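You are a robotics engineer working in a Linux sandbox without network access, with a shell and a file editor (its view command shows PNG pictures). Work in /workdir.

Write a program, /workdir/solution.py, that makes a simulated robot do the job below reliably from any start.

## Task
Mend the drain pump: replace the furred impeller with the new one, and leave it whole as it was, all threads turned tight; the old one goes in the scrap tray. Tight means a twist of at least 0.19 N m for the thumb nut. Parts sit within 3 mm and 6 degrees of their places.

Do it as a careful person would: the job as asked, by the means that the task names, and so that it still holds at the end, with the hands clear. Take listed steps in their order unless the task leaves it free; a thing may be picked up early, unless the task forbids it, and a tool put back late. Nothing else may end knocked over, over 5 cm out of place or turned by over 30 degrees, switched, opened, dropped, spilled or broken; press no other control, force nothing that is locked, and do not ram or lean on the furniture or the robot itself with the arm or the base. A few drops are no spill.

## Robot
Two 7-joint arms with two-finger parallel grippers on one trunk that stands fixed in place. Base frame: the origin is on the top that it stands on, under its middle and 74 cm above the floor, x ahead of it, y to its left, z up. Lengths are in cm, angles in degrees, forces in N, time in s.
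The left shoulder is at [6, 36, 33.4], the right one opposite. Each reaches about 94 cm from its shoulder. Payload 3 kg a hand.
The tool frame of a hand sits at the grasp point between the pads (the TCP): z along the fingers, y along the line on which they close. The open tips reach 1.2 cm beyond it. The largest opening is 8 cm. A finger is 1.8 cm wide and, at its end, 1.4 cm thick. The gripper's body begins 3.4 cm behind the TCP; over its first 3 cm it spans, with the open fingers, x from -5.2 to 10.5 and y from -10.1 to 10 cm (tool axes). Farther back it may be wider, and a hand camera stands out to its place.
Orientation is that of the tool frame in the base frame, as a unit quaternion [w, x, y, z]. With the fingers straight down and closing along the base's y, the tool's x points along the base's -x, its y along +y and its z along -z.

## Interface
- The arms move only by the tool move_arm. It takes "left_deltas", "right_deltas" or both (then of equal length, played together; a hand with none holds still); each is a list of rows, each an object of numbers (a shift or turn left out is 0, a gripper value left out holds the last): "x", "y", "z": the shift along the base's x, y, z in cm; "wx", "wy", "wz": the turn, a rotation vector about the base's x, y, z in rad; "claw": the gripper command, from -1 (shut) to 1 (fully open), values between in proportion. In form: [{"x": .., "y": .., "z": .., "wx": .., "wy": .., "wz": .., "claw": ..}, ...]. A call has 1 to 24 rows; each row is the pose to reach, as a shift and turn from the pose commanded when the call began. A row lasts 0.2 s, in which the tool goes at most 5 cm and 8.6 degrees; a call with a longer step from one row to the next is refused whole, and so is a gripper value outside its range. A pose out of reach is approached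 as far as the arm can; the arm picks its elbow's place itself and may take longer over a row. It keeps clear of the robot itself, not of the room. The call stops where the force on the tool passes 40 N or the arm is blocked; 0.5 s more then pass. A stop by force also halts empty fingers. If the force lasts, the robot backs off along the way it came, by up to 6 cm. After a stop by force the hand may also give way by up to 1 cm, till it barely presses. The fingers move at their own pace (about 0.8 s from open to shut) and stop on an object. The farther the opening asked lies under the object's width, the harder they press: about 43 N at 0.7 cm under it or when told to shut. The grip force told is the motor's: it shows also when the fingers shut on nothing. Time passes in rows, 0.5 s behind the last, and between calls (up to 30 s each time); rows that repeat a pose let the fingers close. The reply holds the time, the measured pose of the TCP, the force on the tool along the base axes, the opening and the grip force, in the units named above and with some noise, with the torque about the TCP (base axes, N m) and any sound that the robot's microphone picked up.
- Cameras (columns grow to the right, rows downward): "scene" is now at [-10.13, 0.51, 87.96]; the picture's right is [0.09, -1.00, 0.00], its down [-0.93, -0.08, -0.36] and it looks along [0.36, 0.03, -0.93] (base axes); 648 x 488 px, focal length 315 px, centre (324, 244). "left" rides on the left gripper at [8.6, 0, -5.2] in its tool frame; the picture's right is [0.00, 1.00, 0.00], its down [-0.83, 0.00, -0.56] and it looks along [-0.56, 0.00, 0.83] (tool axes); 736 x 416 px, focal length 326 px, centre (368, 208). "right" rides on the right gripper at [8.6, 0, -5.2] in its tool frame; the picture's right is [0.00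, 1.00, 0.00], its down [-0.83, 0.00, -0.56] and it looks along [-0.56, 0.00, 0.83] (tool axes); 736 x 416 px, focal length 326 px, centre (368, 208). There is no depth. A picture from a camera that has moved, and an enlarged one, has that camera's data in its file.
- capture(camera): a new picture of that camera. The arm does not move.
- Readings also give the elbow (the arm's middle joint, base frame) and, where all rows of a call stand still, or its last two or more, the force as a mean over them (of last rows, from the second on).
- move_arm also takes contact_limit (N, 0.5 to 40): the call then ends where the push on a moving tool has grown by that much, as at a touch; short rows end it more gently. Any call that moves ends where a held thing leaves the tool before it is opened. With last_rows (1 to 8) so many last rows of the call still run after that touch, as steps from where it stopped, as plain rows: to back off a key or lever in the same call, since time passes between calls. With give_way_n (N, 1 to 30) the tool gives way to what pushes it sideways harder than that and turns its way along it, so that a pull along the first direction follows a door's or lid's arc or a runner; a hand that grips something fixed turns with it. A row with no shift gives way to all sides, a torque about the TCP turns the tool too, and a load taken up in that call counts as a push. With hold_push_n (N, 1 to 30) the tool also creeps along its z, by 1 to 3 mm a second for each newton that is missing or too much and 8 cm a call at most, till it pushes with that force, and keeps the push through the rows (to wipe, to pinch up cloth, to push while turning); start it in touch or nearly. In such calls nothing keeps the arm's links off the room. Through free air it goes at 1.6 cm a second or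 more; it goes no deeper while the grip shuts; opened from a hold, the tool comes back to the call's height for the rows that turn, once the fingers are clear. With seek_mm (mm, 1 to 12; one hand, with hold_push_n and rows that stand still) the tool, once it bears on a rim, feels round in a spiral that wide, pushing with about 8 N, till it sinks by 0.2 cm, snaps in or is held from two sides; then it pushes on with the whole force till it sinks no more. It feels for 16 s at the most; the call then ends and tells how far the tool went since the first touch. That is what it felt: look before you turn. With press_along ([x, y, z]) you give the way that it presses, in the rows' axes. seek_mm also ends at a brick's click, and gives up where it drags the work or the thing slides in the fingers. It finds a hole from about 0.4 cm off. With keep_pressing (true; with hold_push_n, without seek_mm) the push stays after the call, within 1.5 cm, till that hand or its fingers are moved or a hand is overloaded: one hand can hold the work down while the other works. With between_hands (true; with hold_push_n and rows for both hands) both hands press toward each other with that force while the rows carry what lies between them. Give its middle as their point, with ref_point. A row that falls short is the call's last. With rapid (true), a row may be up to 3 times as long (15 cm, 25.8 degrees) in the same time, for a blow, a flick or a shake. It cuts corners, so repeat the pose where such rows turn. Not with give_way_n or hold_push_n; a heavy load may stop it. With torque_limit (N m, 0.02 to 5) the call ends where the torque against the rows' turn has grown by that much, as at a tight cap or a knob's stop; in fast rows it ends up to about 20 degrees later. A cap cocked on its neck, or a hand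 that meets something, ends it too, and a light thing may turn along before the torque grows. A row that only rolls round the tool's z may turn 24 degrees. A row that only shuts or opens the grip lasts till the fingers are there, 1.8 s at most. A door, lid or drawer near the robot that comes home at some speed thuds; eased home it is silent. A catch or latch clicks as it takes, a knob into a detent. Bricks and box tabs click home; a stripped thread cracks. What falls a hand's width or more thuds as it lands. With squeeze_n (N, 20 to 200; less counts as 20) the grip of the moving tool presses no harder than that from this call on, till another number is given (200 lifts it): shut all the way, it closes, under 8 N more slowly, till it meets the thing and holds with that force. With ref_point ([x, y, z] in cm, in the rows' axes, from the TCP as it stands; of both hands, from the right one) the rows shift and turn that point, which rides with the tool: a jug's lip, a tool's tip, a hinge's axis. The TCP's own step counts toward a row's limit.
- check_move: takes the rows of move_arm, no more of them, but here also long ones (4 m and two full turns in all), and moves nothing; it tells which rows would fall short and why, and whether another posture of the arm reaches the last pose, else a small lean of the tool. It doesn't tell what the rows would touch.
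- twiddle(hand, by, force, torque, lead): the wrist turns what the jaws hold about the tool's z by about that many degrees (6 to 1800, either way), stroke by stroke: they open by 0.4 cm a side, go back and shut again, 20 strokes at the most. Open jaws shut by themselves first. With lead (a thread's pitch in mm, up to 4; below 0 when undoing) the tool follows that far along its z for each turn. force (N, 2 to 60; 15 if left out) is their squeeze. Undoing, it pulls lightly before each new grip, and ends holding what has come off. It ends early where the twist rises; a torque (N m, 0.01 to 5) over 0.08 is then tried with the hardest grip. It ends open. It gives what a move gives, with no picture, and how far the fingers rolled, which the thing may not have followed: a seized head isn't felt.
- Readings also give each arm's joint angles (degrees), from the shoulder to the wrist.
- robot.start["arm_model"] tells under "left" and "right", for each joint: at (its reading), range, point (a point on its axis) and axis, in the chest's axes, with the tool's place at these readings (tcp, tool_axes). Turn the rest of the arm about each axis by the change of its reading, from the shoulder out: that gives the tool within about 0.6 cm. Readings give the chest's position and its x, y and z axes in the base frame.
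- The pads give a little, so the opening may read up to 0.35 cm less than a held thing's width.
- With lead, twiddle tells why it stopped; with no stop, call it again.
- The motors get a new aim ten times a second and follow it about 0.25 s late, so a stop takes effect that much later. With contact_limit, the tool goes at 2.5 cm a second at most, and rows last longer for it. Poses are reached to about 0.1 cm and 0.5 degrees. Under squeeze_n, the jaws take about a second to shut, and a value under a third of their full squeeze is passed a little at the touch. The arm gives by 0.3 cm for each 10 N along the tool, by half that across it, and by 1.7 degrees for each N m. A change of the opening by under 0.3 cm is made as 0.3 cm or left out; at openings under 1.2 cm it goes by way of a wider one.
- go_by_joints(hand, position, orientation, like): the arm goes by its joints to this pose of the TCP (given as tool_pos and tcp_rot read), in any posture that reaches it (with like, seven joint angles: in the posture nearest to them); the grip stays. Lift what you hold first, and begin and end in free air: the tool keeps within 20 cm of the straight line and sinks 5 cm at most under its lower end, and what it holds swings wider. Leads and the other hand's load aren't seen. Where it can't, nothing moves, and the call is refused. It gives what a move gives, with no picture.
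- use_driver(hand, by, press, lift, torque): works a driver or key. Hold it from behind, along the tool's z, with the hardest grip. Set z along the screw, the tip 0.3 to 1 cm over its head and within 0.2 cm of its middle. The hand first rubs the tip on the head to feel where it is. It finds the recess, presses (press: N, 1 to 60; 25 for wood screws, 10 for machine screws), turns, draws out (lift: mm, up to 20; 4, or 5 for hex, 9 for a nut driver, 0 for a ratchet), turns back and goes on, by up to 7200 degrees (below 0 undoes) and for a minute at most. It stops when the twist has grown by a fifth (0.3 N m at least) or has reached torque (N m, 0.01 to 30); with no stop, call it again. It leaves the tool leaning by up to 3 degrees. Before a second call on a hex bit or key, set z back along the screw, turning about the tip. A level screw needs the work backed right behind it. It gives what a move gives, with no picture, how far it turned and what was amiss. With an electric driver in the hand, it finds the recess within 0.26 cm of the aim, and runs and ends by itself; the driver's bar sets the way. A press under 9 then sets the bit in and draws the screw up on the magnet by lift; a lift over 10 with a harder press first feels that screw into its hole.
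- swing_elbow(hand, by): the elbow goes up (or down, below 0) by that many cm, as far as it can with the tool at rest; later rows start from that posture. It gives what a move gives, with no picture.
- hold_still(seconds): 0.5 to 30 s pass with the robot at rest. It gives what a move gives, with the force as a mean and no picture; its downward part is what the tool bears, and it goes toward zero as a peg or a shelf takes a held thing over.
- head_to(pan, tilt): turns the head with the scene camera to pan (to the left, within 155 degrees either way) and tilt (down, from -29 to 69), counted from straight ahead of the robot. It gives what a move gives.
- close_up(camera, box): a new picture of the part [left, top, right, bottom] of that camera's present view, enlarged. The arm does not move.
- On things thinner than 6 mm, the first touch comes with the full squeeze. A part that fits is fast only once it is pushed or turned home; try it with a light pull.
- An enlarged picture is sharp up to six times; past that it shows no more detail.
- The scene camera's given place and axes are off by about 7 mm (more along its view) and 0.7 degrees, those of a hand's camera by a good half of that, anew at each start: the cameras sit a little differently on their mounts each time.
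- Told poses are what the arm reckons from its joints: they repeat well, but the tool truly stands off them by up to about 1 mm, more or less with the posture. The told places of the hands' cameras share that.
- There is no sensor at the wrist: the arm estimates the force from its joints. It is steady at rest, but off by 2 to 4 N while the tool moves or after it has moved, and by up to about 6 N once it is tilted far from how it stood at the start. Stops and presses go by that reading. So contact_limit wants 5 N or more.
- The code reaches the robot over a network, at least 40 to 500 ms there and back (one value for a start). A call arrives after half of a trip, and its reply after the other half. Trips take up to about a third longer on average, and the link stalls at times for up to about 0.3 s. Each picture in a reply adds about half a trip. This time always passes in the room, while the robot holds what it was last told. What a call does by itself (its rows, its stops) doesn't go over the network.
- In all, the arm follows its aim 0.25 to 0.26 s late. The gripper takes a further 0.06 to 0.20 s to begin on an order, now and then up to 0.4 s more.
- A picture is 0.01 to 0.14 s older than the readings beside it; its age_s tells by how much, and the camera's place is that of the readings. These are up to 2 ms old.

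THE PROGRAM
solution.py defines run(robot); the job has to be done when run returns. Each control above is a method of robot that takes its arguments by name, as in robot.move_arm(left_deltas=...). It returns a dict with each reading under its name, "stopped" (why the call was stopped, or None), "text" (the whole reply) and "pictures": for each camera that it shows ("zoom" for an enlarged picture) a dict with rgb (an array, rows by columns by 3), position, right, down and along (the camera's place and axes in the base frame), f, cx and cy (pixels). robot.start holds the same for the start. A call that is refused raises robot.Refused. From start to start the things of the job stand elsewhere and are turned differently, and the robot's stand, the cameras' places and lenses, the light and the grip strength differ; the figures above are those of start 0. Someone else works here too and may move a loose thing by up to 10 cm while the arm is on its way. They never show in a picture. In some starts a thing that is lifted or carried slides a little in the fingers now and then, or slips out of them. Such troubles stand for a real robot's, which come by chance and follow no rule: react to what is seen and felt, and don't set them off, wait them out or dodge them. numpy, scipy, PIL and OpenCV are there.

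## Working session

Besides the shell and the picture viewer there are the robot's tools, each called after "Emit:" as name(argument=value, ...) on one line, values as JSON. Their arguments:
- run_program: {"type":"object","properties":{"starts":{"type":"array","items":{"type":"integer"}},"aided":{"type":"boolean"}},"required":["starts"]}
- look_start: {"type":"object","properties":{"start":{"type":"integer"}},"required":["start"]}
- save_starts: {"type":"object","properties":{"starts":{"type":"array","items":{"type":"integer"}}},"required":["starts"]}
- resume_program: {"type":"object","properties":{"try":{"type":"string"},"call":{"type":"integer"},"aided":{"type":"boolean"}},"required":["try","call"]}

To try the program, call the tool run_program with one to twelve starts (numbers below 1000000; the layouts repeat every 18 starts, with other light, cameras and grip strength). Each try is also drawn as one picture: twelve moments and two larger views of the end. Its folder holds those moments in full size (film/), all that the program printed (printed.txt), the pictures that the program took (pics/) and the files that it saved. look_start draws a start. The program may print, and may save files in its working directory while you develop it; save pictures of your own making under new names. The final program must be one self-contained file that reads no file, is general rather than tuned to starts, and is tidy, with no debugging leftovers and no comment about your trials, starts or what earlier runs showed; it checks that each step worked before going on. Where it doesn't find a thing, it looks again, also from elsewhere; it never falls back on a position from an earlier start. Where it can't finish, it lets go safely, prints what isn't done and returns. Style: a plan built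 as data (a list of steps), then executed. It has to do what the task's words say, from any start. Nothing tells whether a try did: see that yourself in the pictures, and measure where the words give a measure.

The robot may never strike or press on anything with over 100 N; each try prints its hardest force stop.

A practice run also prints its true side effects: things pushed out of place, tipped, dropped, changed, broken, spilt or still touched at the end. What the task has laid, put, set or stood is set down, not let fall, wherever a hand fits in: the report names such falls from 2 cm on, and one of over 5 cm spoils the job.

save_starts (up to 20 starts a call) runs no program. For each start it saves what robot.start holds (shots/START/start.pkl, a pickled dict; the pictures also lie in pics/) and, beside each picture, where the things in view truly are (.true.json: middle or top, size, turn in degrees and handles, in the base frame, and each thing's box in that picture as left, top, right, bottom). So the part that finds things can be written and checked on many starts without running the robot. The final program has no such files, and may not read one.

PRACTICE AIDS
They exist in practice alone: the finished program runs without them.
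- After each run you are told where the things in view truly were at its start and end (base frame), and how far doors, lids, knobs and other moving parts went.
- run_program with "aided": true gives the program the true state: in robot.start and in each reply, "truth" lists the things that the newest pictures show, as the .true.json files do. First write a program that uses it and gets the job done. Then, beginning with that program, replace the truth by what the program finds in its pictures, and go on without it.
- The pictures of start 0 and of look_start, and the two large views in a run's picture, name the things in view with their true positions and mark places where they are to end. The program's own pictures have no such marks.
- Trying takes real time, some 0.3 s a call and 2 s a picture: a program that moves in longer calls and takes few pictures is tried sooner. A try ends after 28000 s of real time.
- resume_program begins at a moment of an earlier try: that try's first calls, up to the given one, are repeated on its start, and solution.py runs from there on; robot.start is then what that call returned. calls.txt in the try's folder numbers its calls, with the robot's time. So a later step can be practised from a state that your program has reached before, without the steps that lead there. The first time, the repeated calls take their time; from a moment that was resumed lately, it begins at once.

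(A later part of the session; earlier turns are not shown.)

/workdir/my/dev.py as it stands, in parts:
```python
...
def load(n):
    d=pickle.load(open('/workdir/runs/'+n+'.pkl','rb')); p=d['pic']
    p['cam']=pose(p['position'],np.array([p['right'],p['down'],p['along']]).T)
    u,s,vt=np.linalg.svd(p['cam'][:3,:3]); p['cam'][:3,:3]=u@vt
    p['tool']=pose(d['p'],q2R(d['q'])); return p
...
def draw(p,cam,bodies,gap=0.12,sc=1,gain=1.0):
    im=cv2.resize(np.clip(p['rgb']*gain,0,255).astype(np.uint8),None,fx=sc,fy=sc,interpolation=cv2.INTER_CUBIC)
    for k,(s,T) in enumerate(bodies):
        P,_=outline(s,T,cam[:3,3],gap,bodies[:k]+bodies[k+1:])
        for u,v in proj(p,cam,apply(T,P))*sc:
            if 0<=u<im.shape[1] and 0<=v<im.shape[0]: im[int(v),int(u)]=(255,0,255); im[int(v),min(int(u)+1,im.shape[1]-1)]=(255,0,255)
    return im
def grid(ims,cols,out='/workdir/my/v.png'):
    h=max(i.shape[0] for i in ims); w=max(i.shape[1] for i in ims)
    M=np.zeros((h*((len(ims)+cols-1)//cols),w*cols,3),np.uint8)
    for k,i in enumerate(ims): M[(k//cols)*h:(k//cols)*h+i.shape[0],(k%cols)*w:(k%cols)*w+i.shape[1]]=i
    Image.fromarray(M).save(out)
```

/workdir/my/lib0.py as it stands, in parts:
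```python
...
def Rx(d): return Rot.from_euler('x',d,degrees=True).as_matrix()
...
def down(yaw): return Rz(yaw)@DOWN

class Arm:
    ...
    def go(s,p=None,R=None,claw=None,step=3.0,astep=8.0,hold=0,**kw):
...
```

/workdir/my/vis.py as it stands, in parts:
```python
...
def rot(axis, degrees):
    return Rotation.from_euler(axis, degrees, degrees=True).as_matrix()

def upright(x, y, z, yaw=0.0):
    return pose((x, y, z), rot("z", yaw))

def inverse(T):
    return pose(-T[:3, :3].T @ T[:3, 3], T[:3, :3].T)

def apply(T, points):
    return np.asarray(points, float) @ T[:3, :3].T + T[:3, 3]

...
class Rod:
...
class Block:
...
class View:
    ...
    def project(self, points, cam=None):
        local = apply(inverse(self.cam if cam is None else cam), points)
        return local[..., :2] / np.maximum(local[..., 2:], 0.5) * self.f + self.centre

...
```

View /workdir/my/v.png

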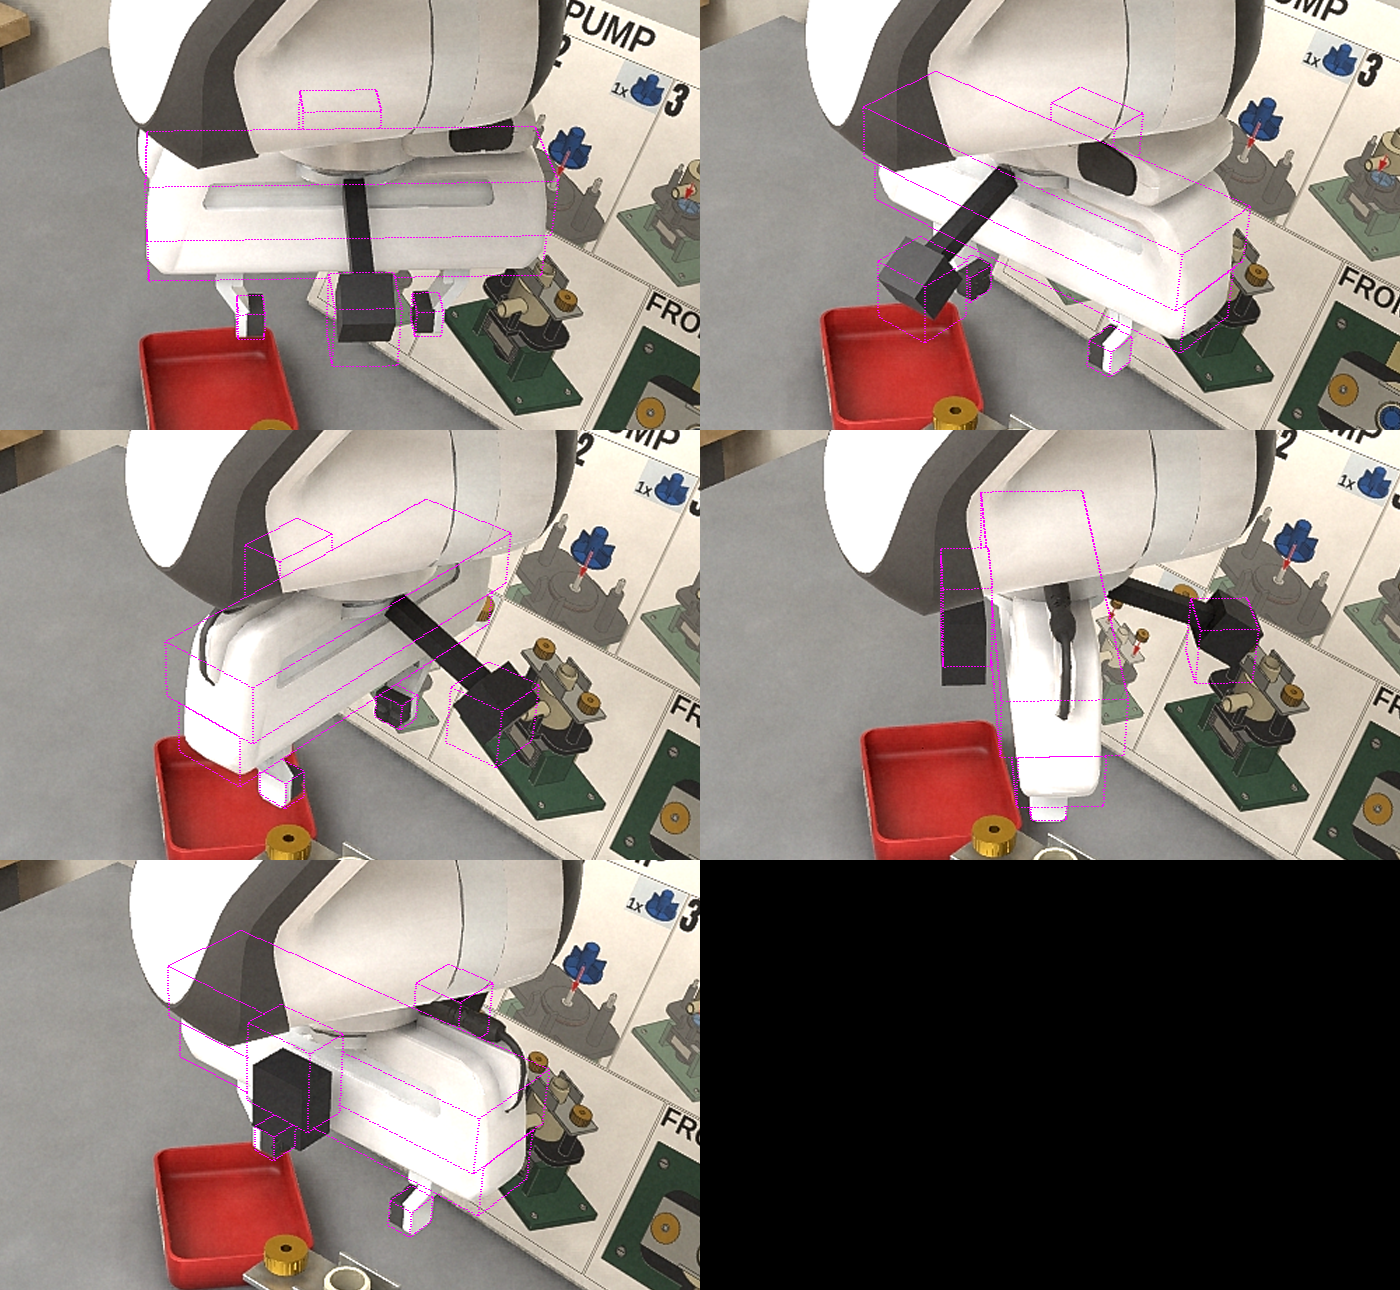

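```bash
cd /workdir && cat > my/b5.py <<'EOF'
from dev import *
import json
def truth(s):
    d={}
    for c in ('scene','left','right'):
        for t in json.load(open(f'/workdir/shots/{s}/pics/000_{c}.true.json'))['things']: d.setdefault(t['name'],t)
    return d
def sp(s,c='scene'): return pickle.load(open(f'/workdir/shots/{s}/start.pkl','rb'))['pictures'][c]
if __name__=='__main__':
    R=[Rod(5,0,6),Block((-12,8),(-2.5,2.5),(9.5,11)),Rod(2,0,75,(0,0,11),rot('y',-13))]+[b for s in (-1,1) for b in (Block((-1,13),(s*21,s*42),(0,14)),Rod(6,14,40,(6,s*36,0)))]
    ims=[]
    for s in (10,5,15,16,22,26):
        p=sp(s); v=View(p); ims.append(draw(p,v.cam,[(R,np.eye(4))],.5,1.0,1.2))
    grid(ims,3)
    out=[]
    for s in (0,2,6,13,27,31,35,25):
        p=sp(s); v=View(p); t=truth(s)['drain pump leaflet']; T=upright(*t['centre'][:2],0,t['yaw'])
        u,w=np.meshgrid(np.linspace(-24,24,480),np.linspace(32,-3,350))
        a=math.radians(63.2)
        Pn=np.stack([u,-9.65+w*math.cos(a),w*math.sin(a)],-1)
        uv=v.project(apply(T,Pn)).astype(np.float32)-.5
        im=cv2.remap(p['rgb'],uv,None,cv2.INTER_LINEAR); cv2.rectangle(im,(30,23),(450,320),(255,0,255),1); out.append(im)
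    grid(out,4,'/workdir/my/v2.png')
EOF
python3 my/b5.py
```

```text
(no output)
```

View /workdir/my/v.png

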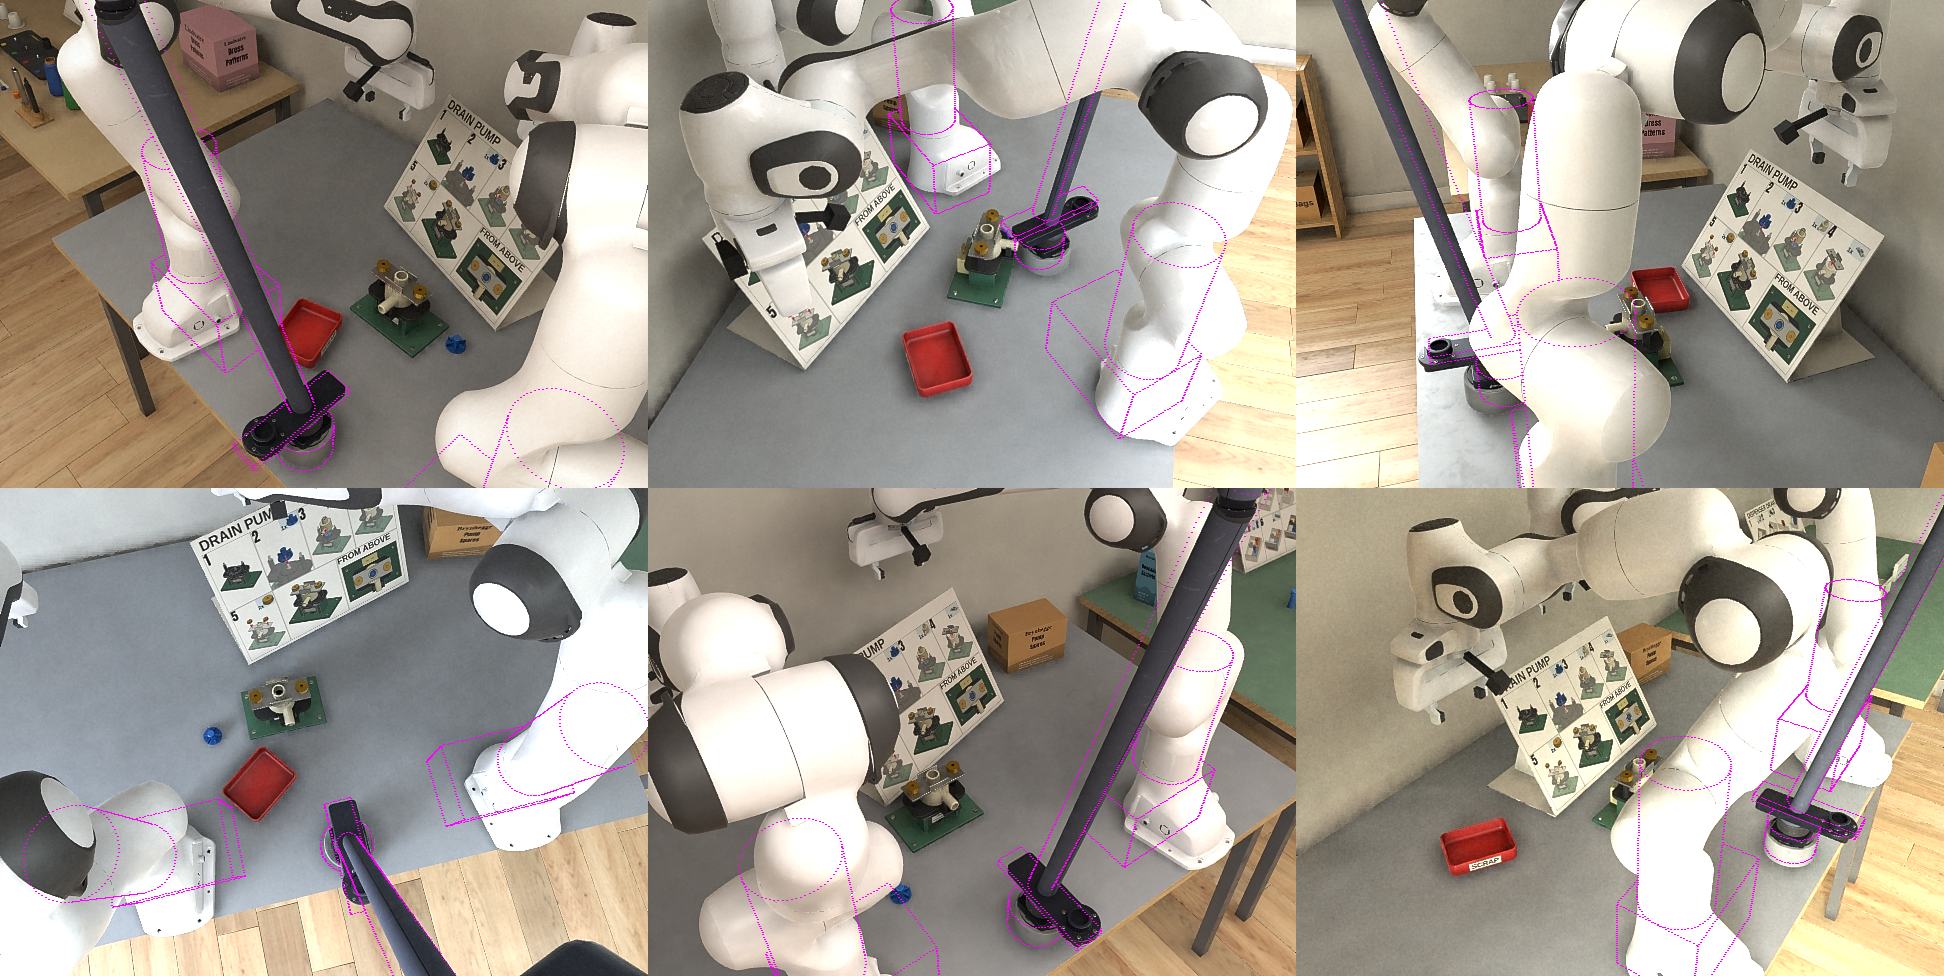

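View /workdir/my/v2.png

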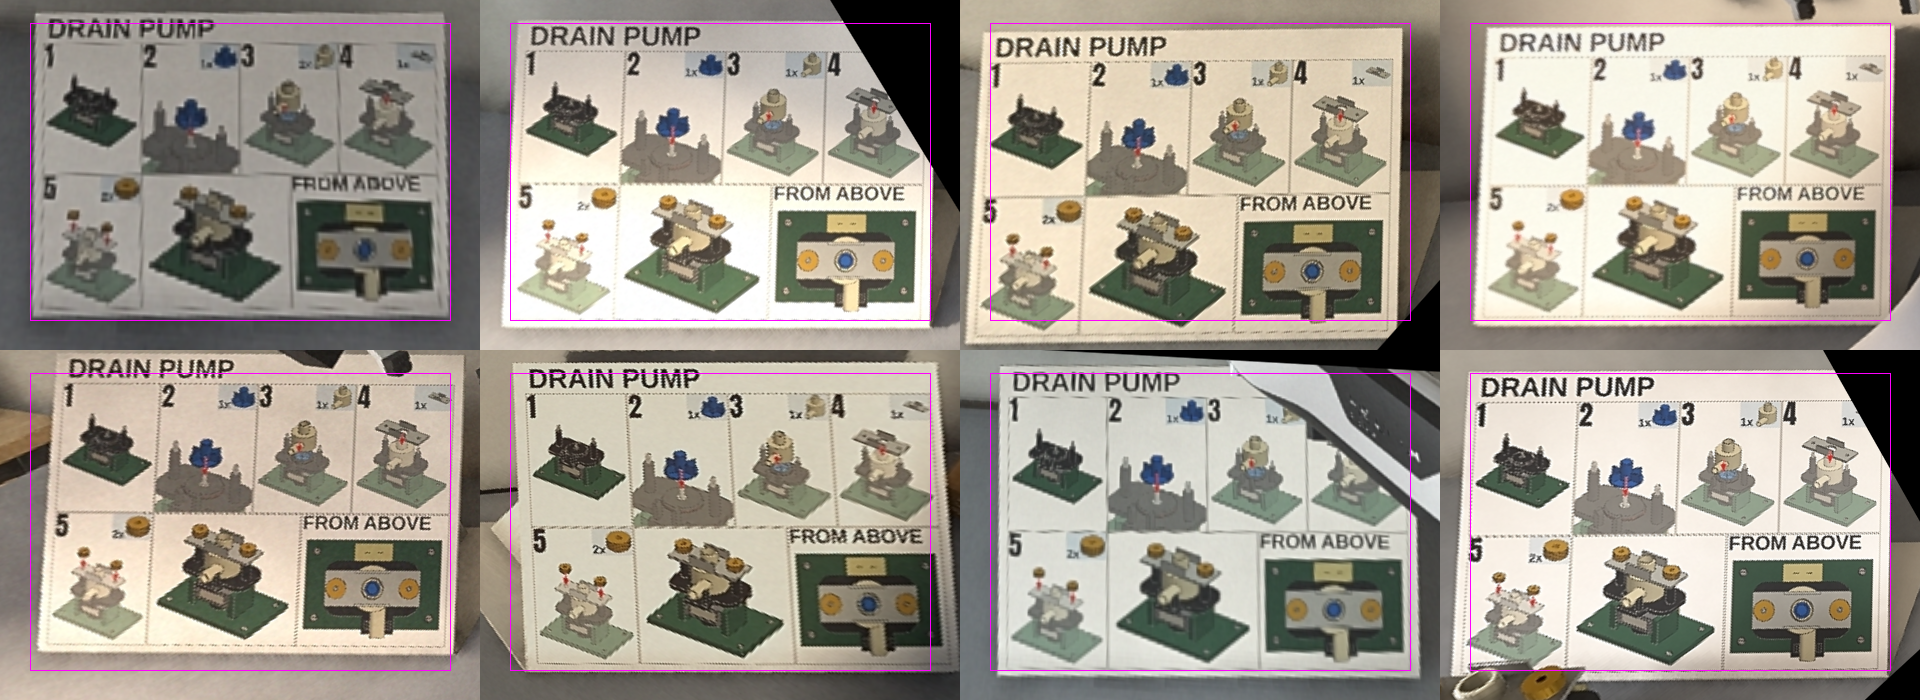

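```bash
cd /workdir
cp my/lib0.py solution.py && cat >> solution.py <<'EOF'

def run(robot):
    for side,s in (('left',1),('right',-1)):
        A=Arm(robot,side)
        o=A.go([25,29*s,74],Rx(12*s)@down(-90*s),step=4.5,hold=1)
        print(side,o[side+'_joint angles'],o[side+'_elbow'])
    for c in ('left','right','scene'): robot.capture(camera=c)
    o=robot.swing_elbow(hand='right',by=20); print(o['text'][-400:],o['right_joint angles'])
    o=robot.check_move(right_deltas=[dict(wz=-1.),dict(wz=-2.),dict(wz=-3.),dict(wz=-4.),dict(wz=-5.)]); print({k:v for k,v in o.items() if k!='pictures'})
EOF
```

```text
(no output)
```

Emit:
run_program(starts=[18,20,23,24,26,31,30,28,34,22,32,27])

```text
start 18: the program ran to its end; ended at 10 s after 7 calls; force stops 0; side effects: none; picture: runs/019_start18/film.png
truly, at the start (base frame, cm): new impeller middle [27.7, -6.1, 1.3], turned -73.0 degrees; pump housing middle [24.4, 7.0, 9.9], turned -90.0 degrees; clamp plate middle [26.0, 7.0, 11.6], turned -90.0 degrees; thumb nut middle [26.0, 11.6, 11.8], turned -90.0 degrees; thumb nut middle [26.0, 2.4, 11.8], turned -90.0 degrees; pump spares box middle [59.0, -43.0, 6.0], turned -99.0 degrees
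truly, at the end (base frame, cm): new impeller middle [27.7, -6.1, 1.3], turned -73.0 degrees; pump housing middle [24.4, 7.0, 9.9], turned -90.0 degrees; clamp plate middle [26.0, 7.0, 11.6], turned -90.0 degrees; thumb nut middle [26.0, 11.6, 11.8], turned -90.0 degrees; thumb nut middle [26.0, 2.4, 11.8], turned -90.0 degrees; scrap tray top [17.4, 22.6, 0.4], turned -74.0 degrees
left [15.7, -35.0, 7.4, 85.2, -9.9, 133.7, -75.0] [-5.31, 38.08, 64.02]
right [16.8, -35.1, 7.0, 85.3, -9.9, 133.7, -74.4] [-5.3, -38.31, 64.01]
704, -0.703, 0.075]
right_contact_force: [0.6, -0.1, 0.0]
right_ft_torque: [-0.04, 0.08, 0.06]
right_width: 8.01
right_gripper_force: 0.0
right_joint angles: [16.8, -35.0, 7.0, 85.2, -9.9, 133.8, -74.4]
right_elbow: [-5.19, -38.3, 64.0]
right hand out of reach, approached as far as the arm can: row 1
chest position: [0.0, 0.01, 33.39]
chest axes: [[1.0, 0.0, 0.0], [0.0, 1.0, 0.0], [0.0, 0.0, 1.0]] [16.8, -35.0, 7.0, 85.2, -9.9, 133.8, -74.4]
{'stopped': None, 'text': 'every row is in reach', 'every row is in reach': ''}

start 20: the program crashed; ended at 3 s after 1 calls; force stops 0; side effects: none; picture: runs/019_start20/film.png
truly, at the start (base frame, cm): new impeller middle [23.9, -19.5, 1.3], turned 52.0 degrees; pump housing middle [37.0, -23.8, 9.9], turned -45.0 degrees; clamp plate middle [38.2, -22.6, 11.6], turned -45.0 degrees; thumb nut middle [34.9, -19.4, 11.8], turned -45.0 degrees; thumb nut middle [41.4, -25.9, 11.8], turned -45.0 degrees; scrap tray top [12.5, -7.4, 0.4], turned -42.0 degrees; drain pump leaflet middle [67.6, -7.8, 13.3], turned -35.0 degrees
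truly, at the end (base frame, cm): new impeller middle [23.9, -19.5, 1.3], turned 52.0 degrees; pump housing middle [37.0, -23.8, 9.9], turned -45.0 degrees; clamp plate middle [38.2, -22.6, 11.6], turned -45.0 degrees; thumb nut middle [34.9, -19.4, 11.8], turned -45.0 degrees; thumb nut middle [41.4, -25.9, 11.8], turned -45.0 degrees; scrap tray top [12.5, -7.4, 0.4], turned -42.0 degrees
Traceback (most recent call last):
  File "solution.py", line 90, in run
    o=A.go([25,29*s,74],Rx(12*s)@down(-90*s),step=4.5,hold=1)
  File "solution.py", line 40, in go
    raise RuntimeError(o['stopped'])
RuntimeError: stopped in row 10 (left hand): the arm was blocked; the commanded pose is now the measured one

start 23: the program crashed; ended at 6 s after 2 calls; force stops 1, the hardest at 40 N; side effects: none; picture: runs/019_start23/film.png
truly, at the start (base frame, cm): new impeller middle [4.7, -9.8, 1.3], turned -49.0 degrees; pump housing middle [11.6, -1.7, 9.9], turned -135.0 degrees; clamp plate middle [12.7, -2.8, 11.6], turned -135.0 degrees; thumb nut middle [16.0, 0.4, 11.8], turned -135.0 degrees; thumb nut middle [9.5, -6.1, 11.8], turned -135.0 degrees; scrap tray top [31.9, 11.3, 0.4], turned 77.0 degrees; drain pump leaflet middle [39.5, -18.1, 13.3], turned -150.0 degrees; scrap tray middle [31.9, 11.3, 1.5], turned 77.0 degrees
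truly, at the end (base frame, cm): new impeller middle [4.7, -9.8, 1.3], turned -49.0 degrees; pump housing middle [11.6, -1.7, 9.9], turned -135.0 degrees; clamp plate middle [12.7, -2.8, 11.6], turned -135.0 degrees; thumb nut middle [16.0, 0.4, 11.8], turned -135.0 degrees; thumb nut middle [9.5, -6.1, 11.8], turned -135.0 degrees; scrap tray top [31.9, 11.3, 0.4], turned 77.0 degrees
left [34.5, -34.3, 0.0, 84.6, -13.8, 135.5, -64.9] [-3.08, 42.2, 64.2]
Traceback (most recent call last):
  File "solution.py", line 90, in run
    o=A.go([25,29*s,74],Rx(12*s)@down(-90*s),step=4.5,hold=1)
  File "solution.py", line 40, in go
    raise RuntimeError(o['stopped'])
RuntimeError: stopped in row 9 (right hand): the force on the tool passed its limit at 40 N (the readings are from after the stop); the commanded pose is now the measured one

start 24: the program ran to its end; ended at 8 s after 7 calls; force stops 0; side effects: none; picture: runs/019_start24/film.png
truly, at the start (base frame, cm): new impeller middle [19.6, 28.1, 1.3], turned -154.0 degrees; pump housing middle [19.4, -3.0, 9.9], turned -90.0 degrees; clamp plate middle [21.0, -3.0, 11.6], turned -90.0 degrees; thumb nut middle [21.0, 1.6, 11.8], turned -90.0 degrees; thumb nut middle [21.0, -7.6, 11.8], turned -90.0 degrees; scrap tray top [34.7, 18.6, 0.4], turned 46.0 degrees; drain pump leaflet middle [51.2, -16.0, 13.3], turned -79.0 degrees
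truly, at the end (base frame, cm): new impeller middle [19.6, 28.1, 1.3], turned -154.0 degrees; pump housing middle [19.4, -3.0, 9.9], turned -90.0 degrees; clamp plate middle [21.0, -3.0, 11.6], turned -90.0 degrees; thumb nut middle [21.0, 1.6, 11.8], turned -90.0 degrees; thumb nut middle [21.0, -7.6, 11.8], turned -90.0 degrees; scrap tray top [34.7, 18.6, 0.4], turned 46.0 degrees
left [20.6, -34.8, 5.5, 85.1, -10.9, 134.0, -72.4] [-4.8, 39.2, 63.99]
right [36.8, -34.1, -0.8, 84.6, -14.6, 135.9, -63.9] [-2.69, -42.6, 64.21]
4, -0.703, 0.073]
right_contact_force: [1.1, 0.2, 0.5]
right_ft_torque: [-0.14, 0.05, 0.04]
right_width: 8.01
right_gripper_force: 0.1
right_joint angles: [36.7, -34.1, -0.8, 84.5, -14.6, 136.0, -63.9]
right_elbow: [-2.59, -42.6, 64.19]
right hand out of reach, approached as far as the arm can: row 1
chest position: [0.01, 0.01, 33.4]
chest axes: [[1.0, 0.0, 0.0], [0.0, 1.0, 0.0], [0.0, 0.0, 1.0]] [36.7, -34.1, -0.8, 84.5, -14.6, 136.0, -63.9]
{'stopped': None, 'text': 'every row is in reach', 'every row is in reach': ''}

start 26: the program ran to its end; ended at 9 s after 7 calls; force stops 0; side effects: none; picture: runs/019_start26/film.png
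truly, at the start (base frame, cm): pump housing middle [29.4, 7.0, 9.9], turned -90.0 degrees; clamp plate middle [31.0, 7.0, 11.6], turned -90.0 degrees; thumb nut middle [31.0, 11.6, 11.8], turned -90.0 degrees; thumb nut middle [31.0, 2.4, 11.8], turned -90.0 degrees; scrap tray top [49.6, 35.2, 0.4], turned -122.0 degrees; drain pump leaflet middle [54.0, -2.1, 13.3], turned -88.0 degrees; scrap tray middle [49.6, 35.2, 1.5], turned -122.0 degrees
truly, at the end (base frame, cm): new impeller middle [19.2, 16.9, 1.3], turned -76.0 degrees; pump housing middle [29.4, 7.0, 9.9], turned -90.0 degrees; clamp plate middle [31.0, 7.0, 11.6], turned -90.0 degrees; thumb nut middle [31.0, 11.6, 11.8], turned -90.0 degrees; thumb nut middle [31.0, 2.4, 11.8], turned -90.0 degrees; scrap tray top [49.6, 35.2, 0.4], turned -122.0 degrees
left [24.0, -34.6, 4.1, 85.1, -11.5, 134.2, -70.5] [-4.42, 40.02, 64.09]
right [34.6, -34.4, 0.1, 84.9, -14.2, 135.3, -65.1] [-3.09, -42.32, 64.11]
04, -0.702, 0.076]
right_contact_force: [0.6, 0.3, -0.1]
right_ft_torque: [0.1, -0.01, -0.07]
right_width: 8.0
right_gripper_force: 0.0
right_joint angles: [34.6, -34.3, 0.2, 84.8, -14.2, 135.3, -65.0]
right_elbow: [-3.1, -42.2, 64.19]
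right hand out of reach, approached as far as the arm can: row 1
chest position: [0.01, -0.02, 33.4]
chest axes: [[1.0, 0.0, 0.0], [0.0, 1.0, 0.0], [0.0, 0.0, 1.0]] [34.6, -34.3, 0.2, 84.8, -14.2, 135.3, -65.0]
{'stopped': None, 'text': 'every row is in reach', 'every row is in reach': ''}

start 31: the program ran to its end; ended at 10 s after 7 calls; force stops 0; side effects: none; picture: runs/019_start31/film.png
truly, at the start (base frame, cm): new impeller middle [34.2, 0.8, 1.3], turned 38.0 degrees; pump housing middle [24.4, 2.0, 9.9], turned -90.0 degrees; clamp plate middle [26.0, 2.0, 11.6], turned -90.0 degrees; thumb nut middle [26.0, 6.6, 11.8], turned -90.0 degrees; thumb nut middle [26.0, -2.6, 11.8], turned -90.0 degrees; scrap tray top [27.4, 19.7, 0.4], turned 53.0 degrees; drain pump leaflet middle [57.3, 7.9, 13.3], turned -97.0 degrees; pump spares box middle [59.0, -48.0, 6.0], turned -99.0 degrees
truly, at the end (base frame, cm): new impeller middle [34.2, 0.8, 1.3], turned 38.0 degrees; pump housing middle [24.4, 2.0, 9.9], turned -90.0 degrees; clamp plate middle [26.0, 2.0, 11.6], turned -90.0 degrees; thumb nut middle [26.0, 6.6, 11.8], turned -90.0 degrees; thumb nut middle [26.0, -2.6, 11.8], turned -90.0 degrees; scrap tray top [27.4, 19.7, 0.4], turned 53.0 degrees
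left [23.6, -34.5, 4.4, 85.0, -11.6, 134.3, -70.8] [-4.4, 39.91, 64.12]
right [26.0, -34.4, 3.4, 84.9, -12.2, 134.6, -69.3] [-4.2, -40.38, 64.1]
-0.701, 0.705, -0.074]
right_contact_force: [0.9, 0.5, 0.5]
right_ft_torque: [0.0, 0.1, -0.05]
right_width: 8.0
right_gripper_force: 0.0
right_joint angles: [26.0, -34.3, 3.4, 84.9, -12.2, 134.7, -69.2]
right_elbow: [-4.1, -40.41, 64.1]
right hand out of reach, approached as far as the arm can: row 1
chest position: [0.0, 0.01, 33.41]
chest axes: [[1.0, 0.0, 0.0], [0.0, 1.0, 0.0], [0.0, 0.0, 1.0]] [26.0, -34.3, 3.4, 84.9, -12.2, 134.7, -69.2]
{'stopped': None, 'text': 'every row is in reach', 'every row is in reach': ''}

start 30: the program ran to its end; ended at 9 s after 7 calls; force stops 0; side effects: none; picture: runs/019_start30/film.png
truly, at the start (base frame, cm): new impeller middle [34.0, 4.4, 1.3], turned -56.0 degrees; pump housing middle [24.4, 2.0, 9.9], turned -90.0 degrees; clamp plate middle [26.0, 2.0, 11.6], turned -90.0 degrees; thumb nut middle [26.0, 6.6, 11.8], turned -90.0 degrees; thumb nut middle [26.0, -2.6, 11.8], turned -90.0 degrees; drain pump leaflet middle [55.3, 8.4, 13.3], turned -87.0 degrees; pump spares box middle [59.0, -48.0, 6.0], turned -99.0 degrees
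truly, at the end (base frame, cm): new impeller middle [34.0, 4.4, 1.3], turned -56.0 degrees; pump housing middle [24.4, 2.0, 9.9], turned -90.0 degrees; clamp plate middle [26.0, 2.0, 11.6], turned -90.0 degrees; thumb nut middle [26.0, 6.6, 11.8], turned -90.0 degrees; thumb nut middle [26.0, -2.6, 11.8], turned -90.0 degrees; scrap tray top [18.8, 16.7, 0.4], turned -120.0 degrees
left [27.9, -34.3, 2.6, 84.8, -12.5, 134.8, -68.3] [-3.91, 40.8, 64.2]
right [30.3, -34.2, 1.8, 84.7, -13.1, 135.1, -67.4] [-3.61, -41.29, 64.2]
4, -0.702, 0.074]
right_contact_force: [0.8, 0.8, 0.3]
right_ft_torque: [-0.06, -0.1, -0.06]
right_width: 8.0
right_gripper_force: 0.1
right_joint angles: [30.2, -34.1, 1.8, 84.7, -13.1, 135.2, -67.4]
right_elbow: [-3.61, -41.29, 64.2]
right hand out of reach, approached as far as the arm can: row 1
chest position: [-0.0, 0.01, 33.39]
chest axes: [[1.0, 0.0, 0.0], [0.0, 1.0, 0.0], [0.0, 0.0, 1.0]] [30.2, -34.1, 1.8, 84.7, -13.1, 135.2, -67.4]
{'stopped': None, 'text': 'every row is in reach', 'every row is in reach': ''}

start 28: the program ran to its end; ended at 10 s after 7 calls; force stops 0; side effects: none; picture: runs/019_start28/film.png
truly, at the start (base frame, cm): new impeller middle [34.4, -5.1, 1.3], turned 150.0 degrees; pump housing middle [29.4, 7.0, 9.9], turned -90.0 degrees; clamp plate middle [31.0, 7.0, 11.6], turned -90.0 degrees; thumb nut middle [31.0, 11.6, 11.8], turned -90.0 degrees; thumb nut middle [31.0, 2.4, 11.8], turned -90.0 degrees; scrap tray top [14.8, 16.1, 0.4], turned 18.0 degrees; drain pump leaflet middle [57.5, 9.4, 13.3], turned -106.0 degrees; pump spares box middle [64.0, -43.0, 6.0], turned -99.0 degrees
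truly, at the end (base frame, cm): new impeller middle [34.4, -5.1, 1.3], turned 150.0 degrees; pump housing middle [29.4, 7.0, 9.9], turned -90.0 degrees; clamp plate middle [31.0, 7.0, 11.6], turned -90.0 degrees; thumb nut middle [31.0, 11.6, 11.8], turned -90.0 degrees; thumb nut middle [31.0, 2.4, 11.8], turned -90.0 degrees; scrap tray top [14.8, 16.1, 0.4], turned 18.0 degrees
left [27.8, -34.2, 2.7, 84.6, -12.5, 135.1, -68.6] [-3.9, 40.8, 64.19]
right [27.2, -34.3, 2.9, 84.8, -12.3, 134.7, -68.7] [-3.98, -40.7, 64.19]
02, 0.704, -0.072]
right_contact_force: [1.6, 0.0, 0.1]
right_ft_torque: [-0.03, 0.26, 0.0]
right_width: 7.99
right_gripper_force: 0.2
right_joint angles: [27.1, -34.2, 2.9, 84.7, -12.3, 134.8, -68.7]
right_elbow: [-3.9, -40.6, 64.19]
right hand out of reach, approached as far as the arm can: row 1
chest position: [-0.01, -0.01, 33.4]
chest axes: [[1.0, 0.0, 0.0], [0.0, 1.0, 0.0], [0.0, 0.0, 1.0]] [27.1, -34.2, 2.9, 84.7, -12.3, 134.8, -68.7]
{'stopped': None, 'text': 'every row is in reach', 'every row is in reach': ''}

start 34: the program ran to its end; ended at 8 s after 7 calls; force stops 0; side effects: none; picture: runs/019_start34/film.png
truly, at the start (base frame, cm): new impeller middle [28.7, 23.1, 1.3], turned -160.0 degrees; pump housing middle [29.4, 7.0, 9.9], turned -90.0 degrees; clamp plate middle [31.0, 7.0, 11.6], turned -90.0 degrees; thumb nut middle [31.0, 11.6, 11.8], turned -90.0 degrees; thumb nut middle [31.0, 2.4, 11.8], turned -90.0 degrees; scrap tray top [15.9, 15.1, 0.4], turned 127.0 degrees; drain pump leaflet middle [58.2, -5.1, 13.3], turned -73.0 degrees
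truly, at the end (base frame, cm): new impeller middle [28.7, 23.1, 1.3], turned -160.0 degrees; pump housing middle [29.4, 7.0, 9.9], turned -90.0 degrees; clamp plate middle [31.0, 7.0, 11.6], turned -90.0 degrees; thumb nut middle [31.0, 11.6, 11.8], turned -90.0 degrees; thumb nut middle [31.0, 2.4, 11.8], turned -90.0 degrees; scrap tray top [15.9, 15.1, 0.4], turned 127.0 degrees
left [20.9, -34.6, 5.4, 85.1, -10.9, 134.1, -72.2] [-4.7, 39.31, 64.1]
right [40.8, -34.1, -2.3, 84.3, -15.6, 136.5, -61.8] [-2.0, -43.39, 64.19]
 0.703, -0.074]
right_contact_force: [0.5, -0.4, -0.5]
right_ft_torque: [0.09, 0.02, -0.06]
right_width: 8.0
right_gripper_force: 0.1
right_joint angles: [40.8, -34.0, -2.3, 84.2, -15.6, 136.6, -61.7]
right_elbow: [-1.99, -43.29, 64.2]
right hand out of reach, approached as far as the arm can: row 1
chest position: [-0.0, 0.02, 33.41]
chest axes: [[1.0, 0.0, 0.0], [0.0, 1.0, 0.0], [0.0, 0.0, 1.0]] [40.8, -34.0, -2.3, 84.2, -15.6, 136.6, -61.7]
{'stopped': None, 'text': 'every row is in reach', 'every row is in reach': ''}

start 22: the program ran to its end; ended at 8 s after 7 calls; force stops 0; side effects: none; picture: runs/019_start22/film.png
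truly, at the start (base frame, cm): new impeller middle [19.5, 17.2, 1.3], turned -96.0 degrees; pump housing middle [29.4, 2.0, 9.9], turned -90.0 degrees; clamp plate middle [31.0, 2.0, 11.6], turned -90.0 degrees; thumb nut middle [31.0, 6.6, 11.8], turned -90.0 degrees; thumb nut middle [31.0, -2.6, 11.8], turned -90.0 degrees; scrap tray top [43.7, 22.5, 0.4], turned -6.0 degrees; drain pump leaflet middle [54.7, -8.5, 13.3], turned -73.0 degrees; scrap tray middle [43.7, 22.5, 1.5], turned -6.0 degrees
truly, at the end (base frame, cm): new impeller middle [19.5, 17.2, 1.3], turned -96.0 degrees; pump housing middle [29.4, 2.0, 9.9], turned -90.0 degrees; clamp plate middle [31.0, 2.0, 11.6], turned -90.0 degrees; thumb nut middle [31.0, 6.6, 11.8], turned -90.0 degrees; thumb nut middle [31.0, -2.6, 11.8], turned -90.0 degrees; scrap tray top [43.7, 22.5, 0.4], turned -6.0 degrees
left [28.1, -34.2, 2.5, 84.8, -12.5, 134.9, -68.2] [-3.79, 40.79, 64.18]
right [29.2, -34.3, 2.1, 84.8, -12.7, 134.9, -67.8] [-3.8, -41.11, 64.12]
703, 0.703, -0.073]
right_contact_force: [2.0, 0.6, 1.6]
right_ft_torque: [0.11, 0.22, -0.02]
right_width: 7.99
right_gripper_force: 0.1
right_joint angles: [29.2, -34.2, 2.1, 84.7, -12.7, 135.0, -67.8]
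right_elbow: [-3.69, -41.1, 64.2]
right hand out of reach, approached as far as the arm can: row 1
chest position: [0.0, -0.01, 33.4]
chest axes: [[1.0, 0.0, 0.0], [0.0, 1.0, 0.0], [0.0, 0.0, 1.0]] [29.2, -34.2, 2.1, 84.7, -12.7, 135.0, -67.8]
{'stopped': None, 'text': 'every row is in reach', 'every row is in reach': ''}

start 32: the program ran to its end; ended at 9 s after 7 calls; force stops 0; side effects: none; picture: runs/019_start32/film.png
truly, at the start (base frame, cm): new impeller middle [19.5, 26.2, 1.3], turned 94.0 degrees; pump housing middle [29.4, 7.0, 9.9], turned -90.0 degrees; clamp plate middle [31.0, 7.0, 11.6], turned -90.0 degrees; thumb nut middle [31.0, 11.6, 11.8], turned -90.0 degrees; thumb nut middle [31.0, 2.4, 11.8], turned -90.0 degrees; scrap tray top [25.9, 40.2, 0.4], turned -99.0 degrees; drain pump leaflet middle [61.7, 13.6, 13.3], turned -81.0 degrees; scrap tray middle [25.9, 40.2, 1.5], turned -99.0 degrees
truly, at the end (base frame, cm): new impeller middle [19.5, 26.2, 1.3], turned 94.0 degrees; pump housing middle [29.4, 7.0, 9.9], turned -90.0 degrees; clamp plate middle [31.0, 7.0, 11.6], turned -90.0 degrees; thumb nut middle [31.0, 11.6, 11.8], turned -90.0 degrees; thumb nut middle [31.0, 2.4, 11.8], turned -90.0 degrees; scrap tray top [25.9, 40.2, 0.4], turned -99.0 degrees
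left [11.3, -35.6, 9.1, 85.5, -8.7, 133.2, -77.3] [-5.8, 37.0, 63.82]
right [43.4, -34.4, -3.3, 84.3, -16.1, 136.6, -60.3] [-1.69, -44.01, 64.11]
0.704, -0.075]
right_contact_force: [-1.9, 1.4, -0.3]
right_ft_torque: [-0.28, -0.19, -0.25]
right_width: 8.0
right_gripper_force: 0.0
right_joint angles: [43.4, -34.3, -3.3, 84.2, -16.1, 136.6, -60.3]
right_elbow: [-1.72, -43.9, 64.1]
right hand out of reach, approached as far as the arm can: row 1
chest position: [-0.01, -0.0, 33.4]
chest axes: [[1.0, 0.0, 0.0], [0.0, 1.0, 0.0], [0.0, 0.0, 1.0]] [43.4, -34.3, -3.3, 84.2, -16.1, 136.6, -60.3]
{'stopped': None, 'text': 'every row is in reach', 'every row is in reach': ''}

start 27: the program ran to its end; ended at 10 s after 7 calls; force stops 0; side effects: none; picture: runs/019_start27/film.png
truly, at the start (base frame, cm): pump housing middle [29.4, 7.0, 9.9], turned -90.0 degrees; clamp plate middle [31.0, 7.0, 11.6], turned -90.0 degrees; thumb nut middle [31.0, 11.6, 11.8], turned -90.0 degrees; thumb nut middle [31.0, 2.4, 11.8], turned -90.0 degrees; scrap tray top [17.2, 13.9, 0.4], turned 113.0 degrees; drain pump leaflet middle [56.9, 19.4, 13.3], turned -78.0 degrees; pump spares box middle [64.0, -43.0, 6.0], turned -99.0 degrees
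truly, at the end (base frame, cm): new impeller middle [35.3, 18.1, 1.3], turned -10.0 degrees; pump housing middle [29.4, 7.0, 9.9], turned -90.0 degrees; clamp plate middle [31.0, 7.0, 11.6], turned -90.0 degrees; thumb nut middle [31.0, 11.6, 11.8], turned -90.0 degrees; thumb nut middle [31.0, 2.4, 11.8], turned -90.0 degrees; scrap tray top [17.2, 13.9, 0.4], turned 113.0 degrees
left [15.5, -35.0, 7.5, 85.3, -9.6, 133.6, -74.9] [-5.3, 38.01, 64.01]
right [39.0, -34.2, -1.6, 84.3, -15.1, 136.1, -62.6] [-2.31, -43.1, 64.21]
 -0.703, 0.074]
right_contact_force: [0.0, 1.1, -0.5]
right_ft_torque: [-0.09, 0.06, -0.07]
right_width: 8.0
right_gripper_force: 0.1
right_joint angles: [39.1, -34.2, -1.7, 84.4, -15.1, 136.2, -62.6]
right_elbow: [-2.31, -43.1, 64.21]
right hand out of reach, approached as far as the arm can: row 1
chest position: [-0.0, 0.01, 33.41]
chest axes: [[1.0, 0.0, 0.0], [0.0, 1.0, 0.0], [0.0, 0.0, 1.0]] [39.1, -34.2, -1.7, 84.4, -15.1, 136.2, -62.6]
{'stopped': None, 'text': 'every row is in reach', 'every row is in reach': ''}
```

```bash
cd /workdir && ls runs/019_start20/film runs/019_start23/film | tr '\n' ' '; cat runs/019_start20/calls.txt | cut -c1-300
```

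```text
runs/019_start20/film: 00_0s.png 01_0s.png 02_0s.png 03_0s.png 04_0s.png 05_0s.png 06_3s.png 07_3s.png 08_3s.png 09_3s.png 10_3s.png 11_3s.png  runs/019_start23/film: 00_0s.png 01_0s.png 02_0s.png 03_6s.png 04_6s.png 05_6s.png 06_6s.png 07_6s.png 08_6s.png 09_6s.png 10_6s.png 11_6s.png 1 2.8 s move_arm
```

View /workdir/runs/019_start20/film.png

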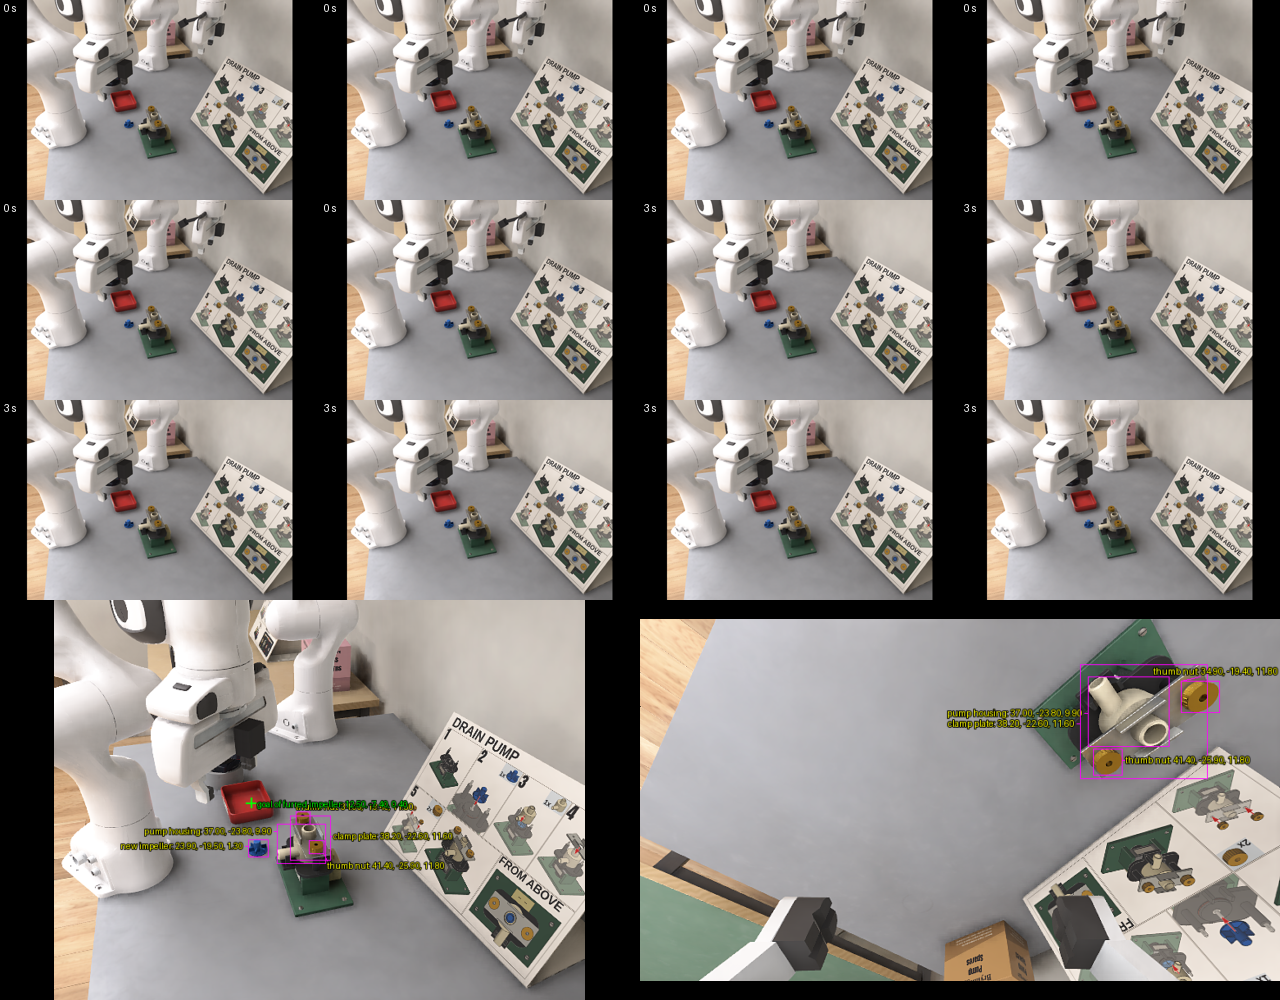

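View /workdir/runs/019_start23/film.png

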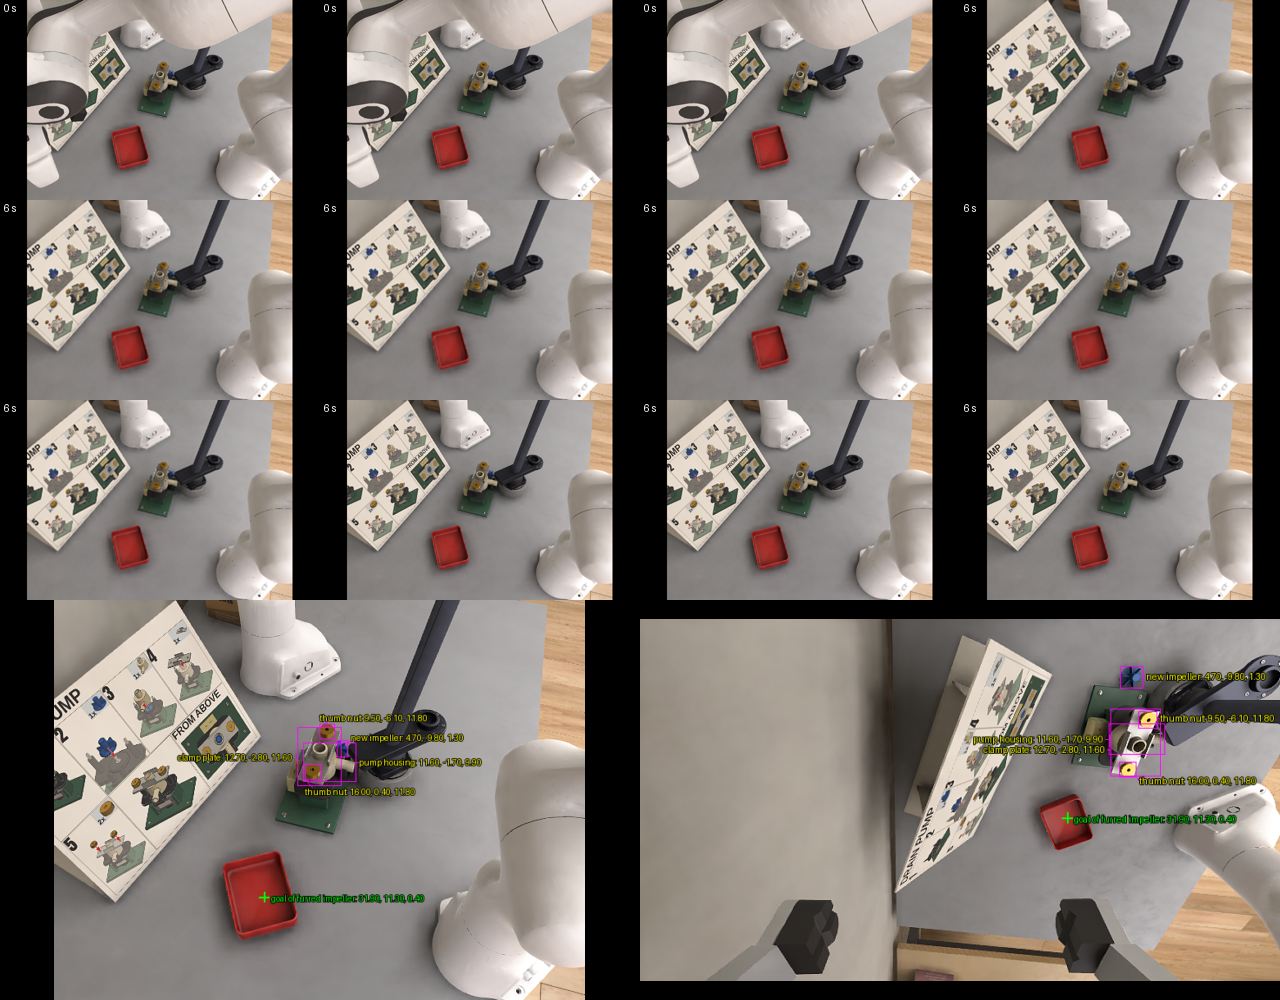

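```bash
cd /workdir && cat > my/b6.py <<'EOF'
from b5 import *
out=[]
for s in (2,20,5,23,1,0,7,6):
    p=sp(s); v=View(p); t=truth(s)['clamp plate']; T=upright(*t['centre'][:2],0,t['yaw']+90)
    y,x=np.meshgrid(np.linspace(80,-80,480),np.linspace(70,-60,390))
    uv=v.project(apply(T,np.stack([x,y,0*x],-1))).astype(np.float32)-.5
    im=cv2.remap(p['rgb'],uv,None,cv2.INTER_LINEAR)
    for k in range(-60,71,10):
        cv2.line(im,(0,(70-k)*3),(12,(70-k)*3),(255,0,255)); cv2.putText(im,str(k),(14,(70-k)*3+4),0,.35,(255,0,255))
    for k in (40,30): cv2.line(im,(0,(70-k)*3),(480,(70-k)*3),(0,255,255))
    for b in ((6,36,0),(6,-36,0),(0,0,0)):
        q=apply(inverse(T),b); cv2.circle(im,(int((80-q[1])*3),int((70-q[0])*3)),5,(0,255,0),2)
    out.append(im)
grid(out,4)
EOF
python3 my/b6.py
```

```text
(no output)
```

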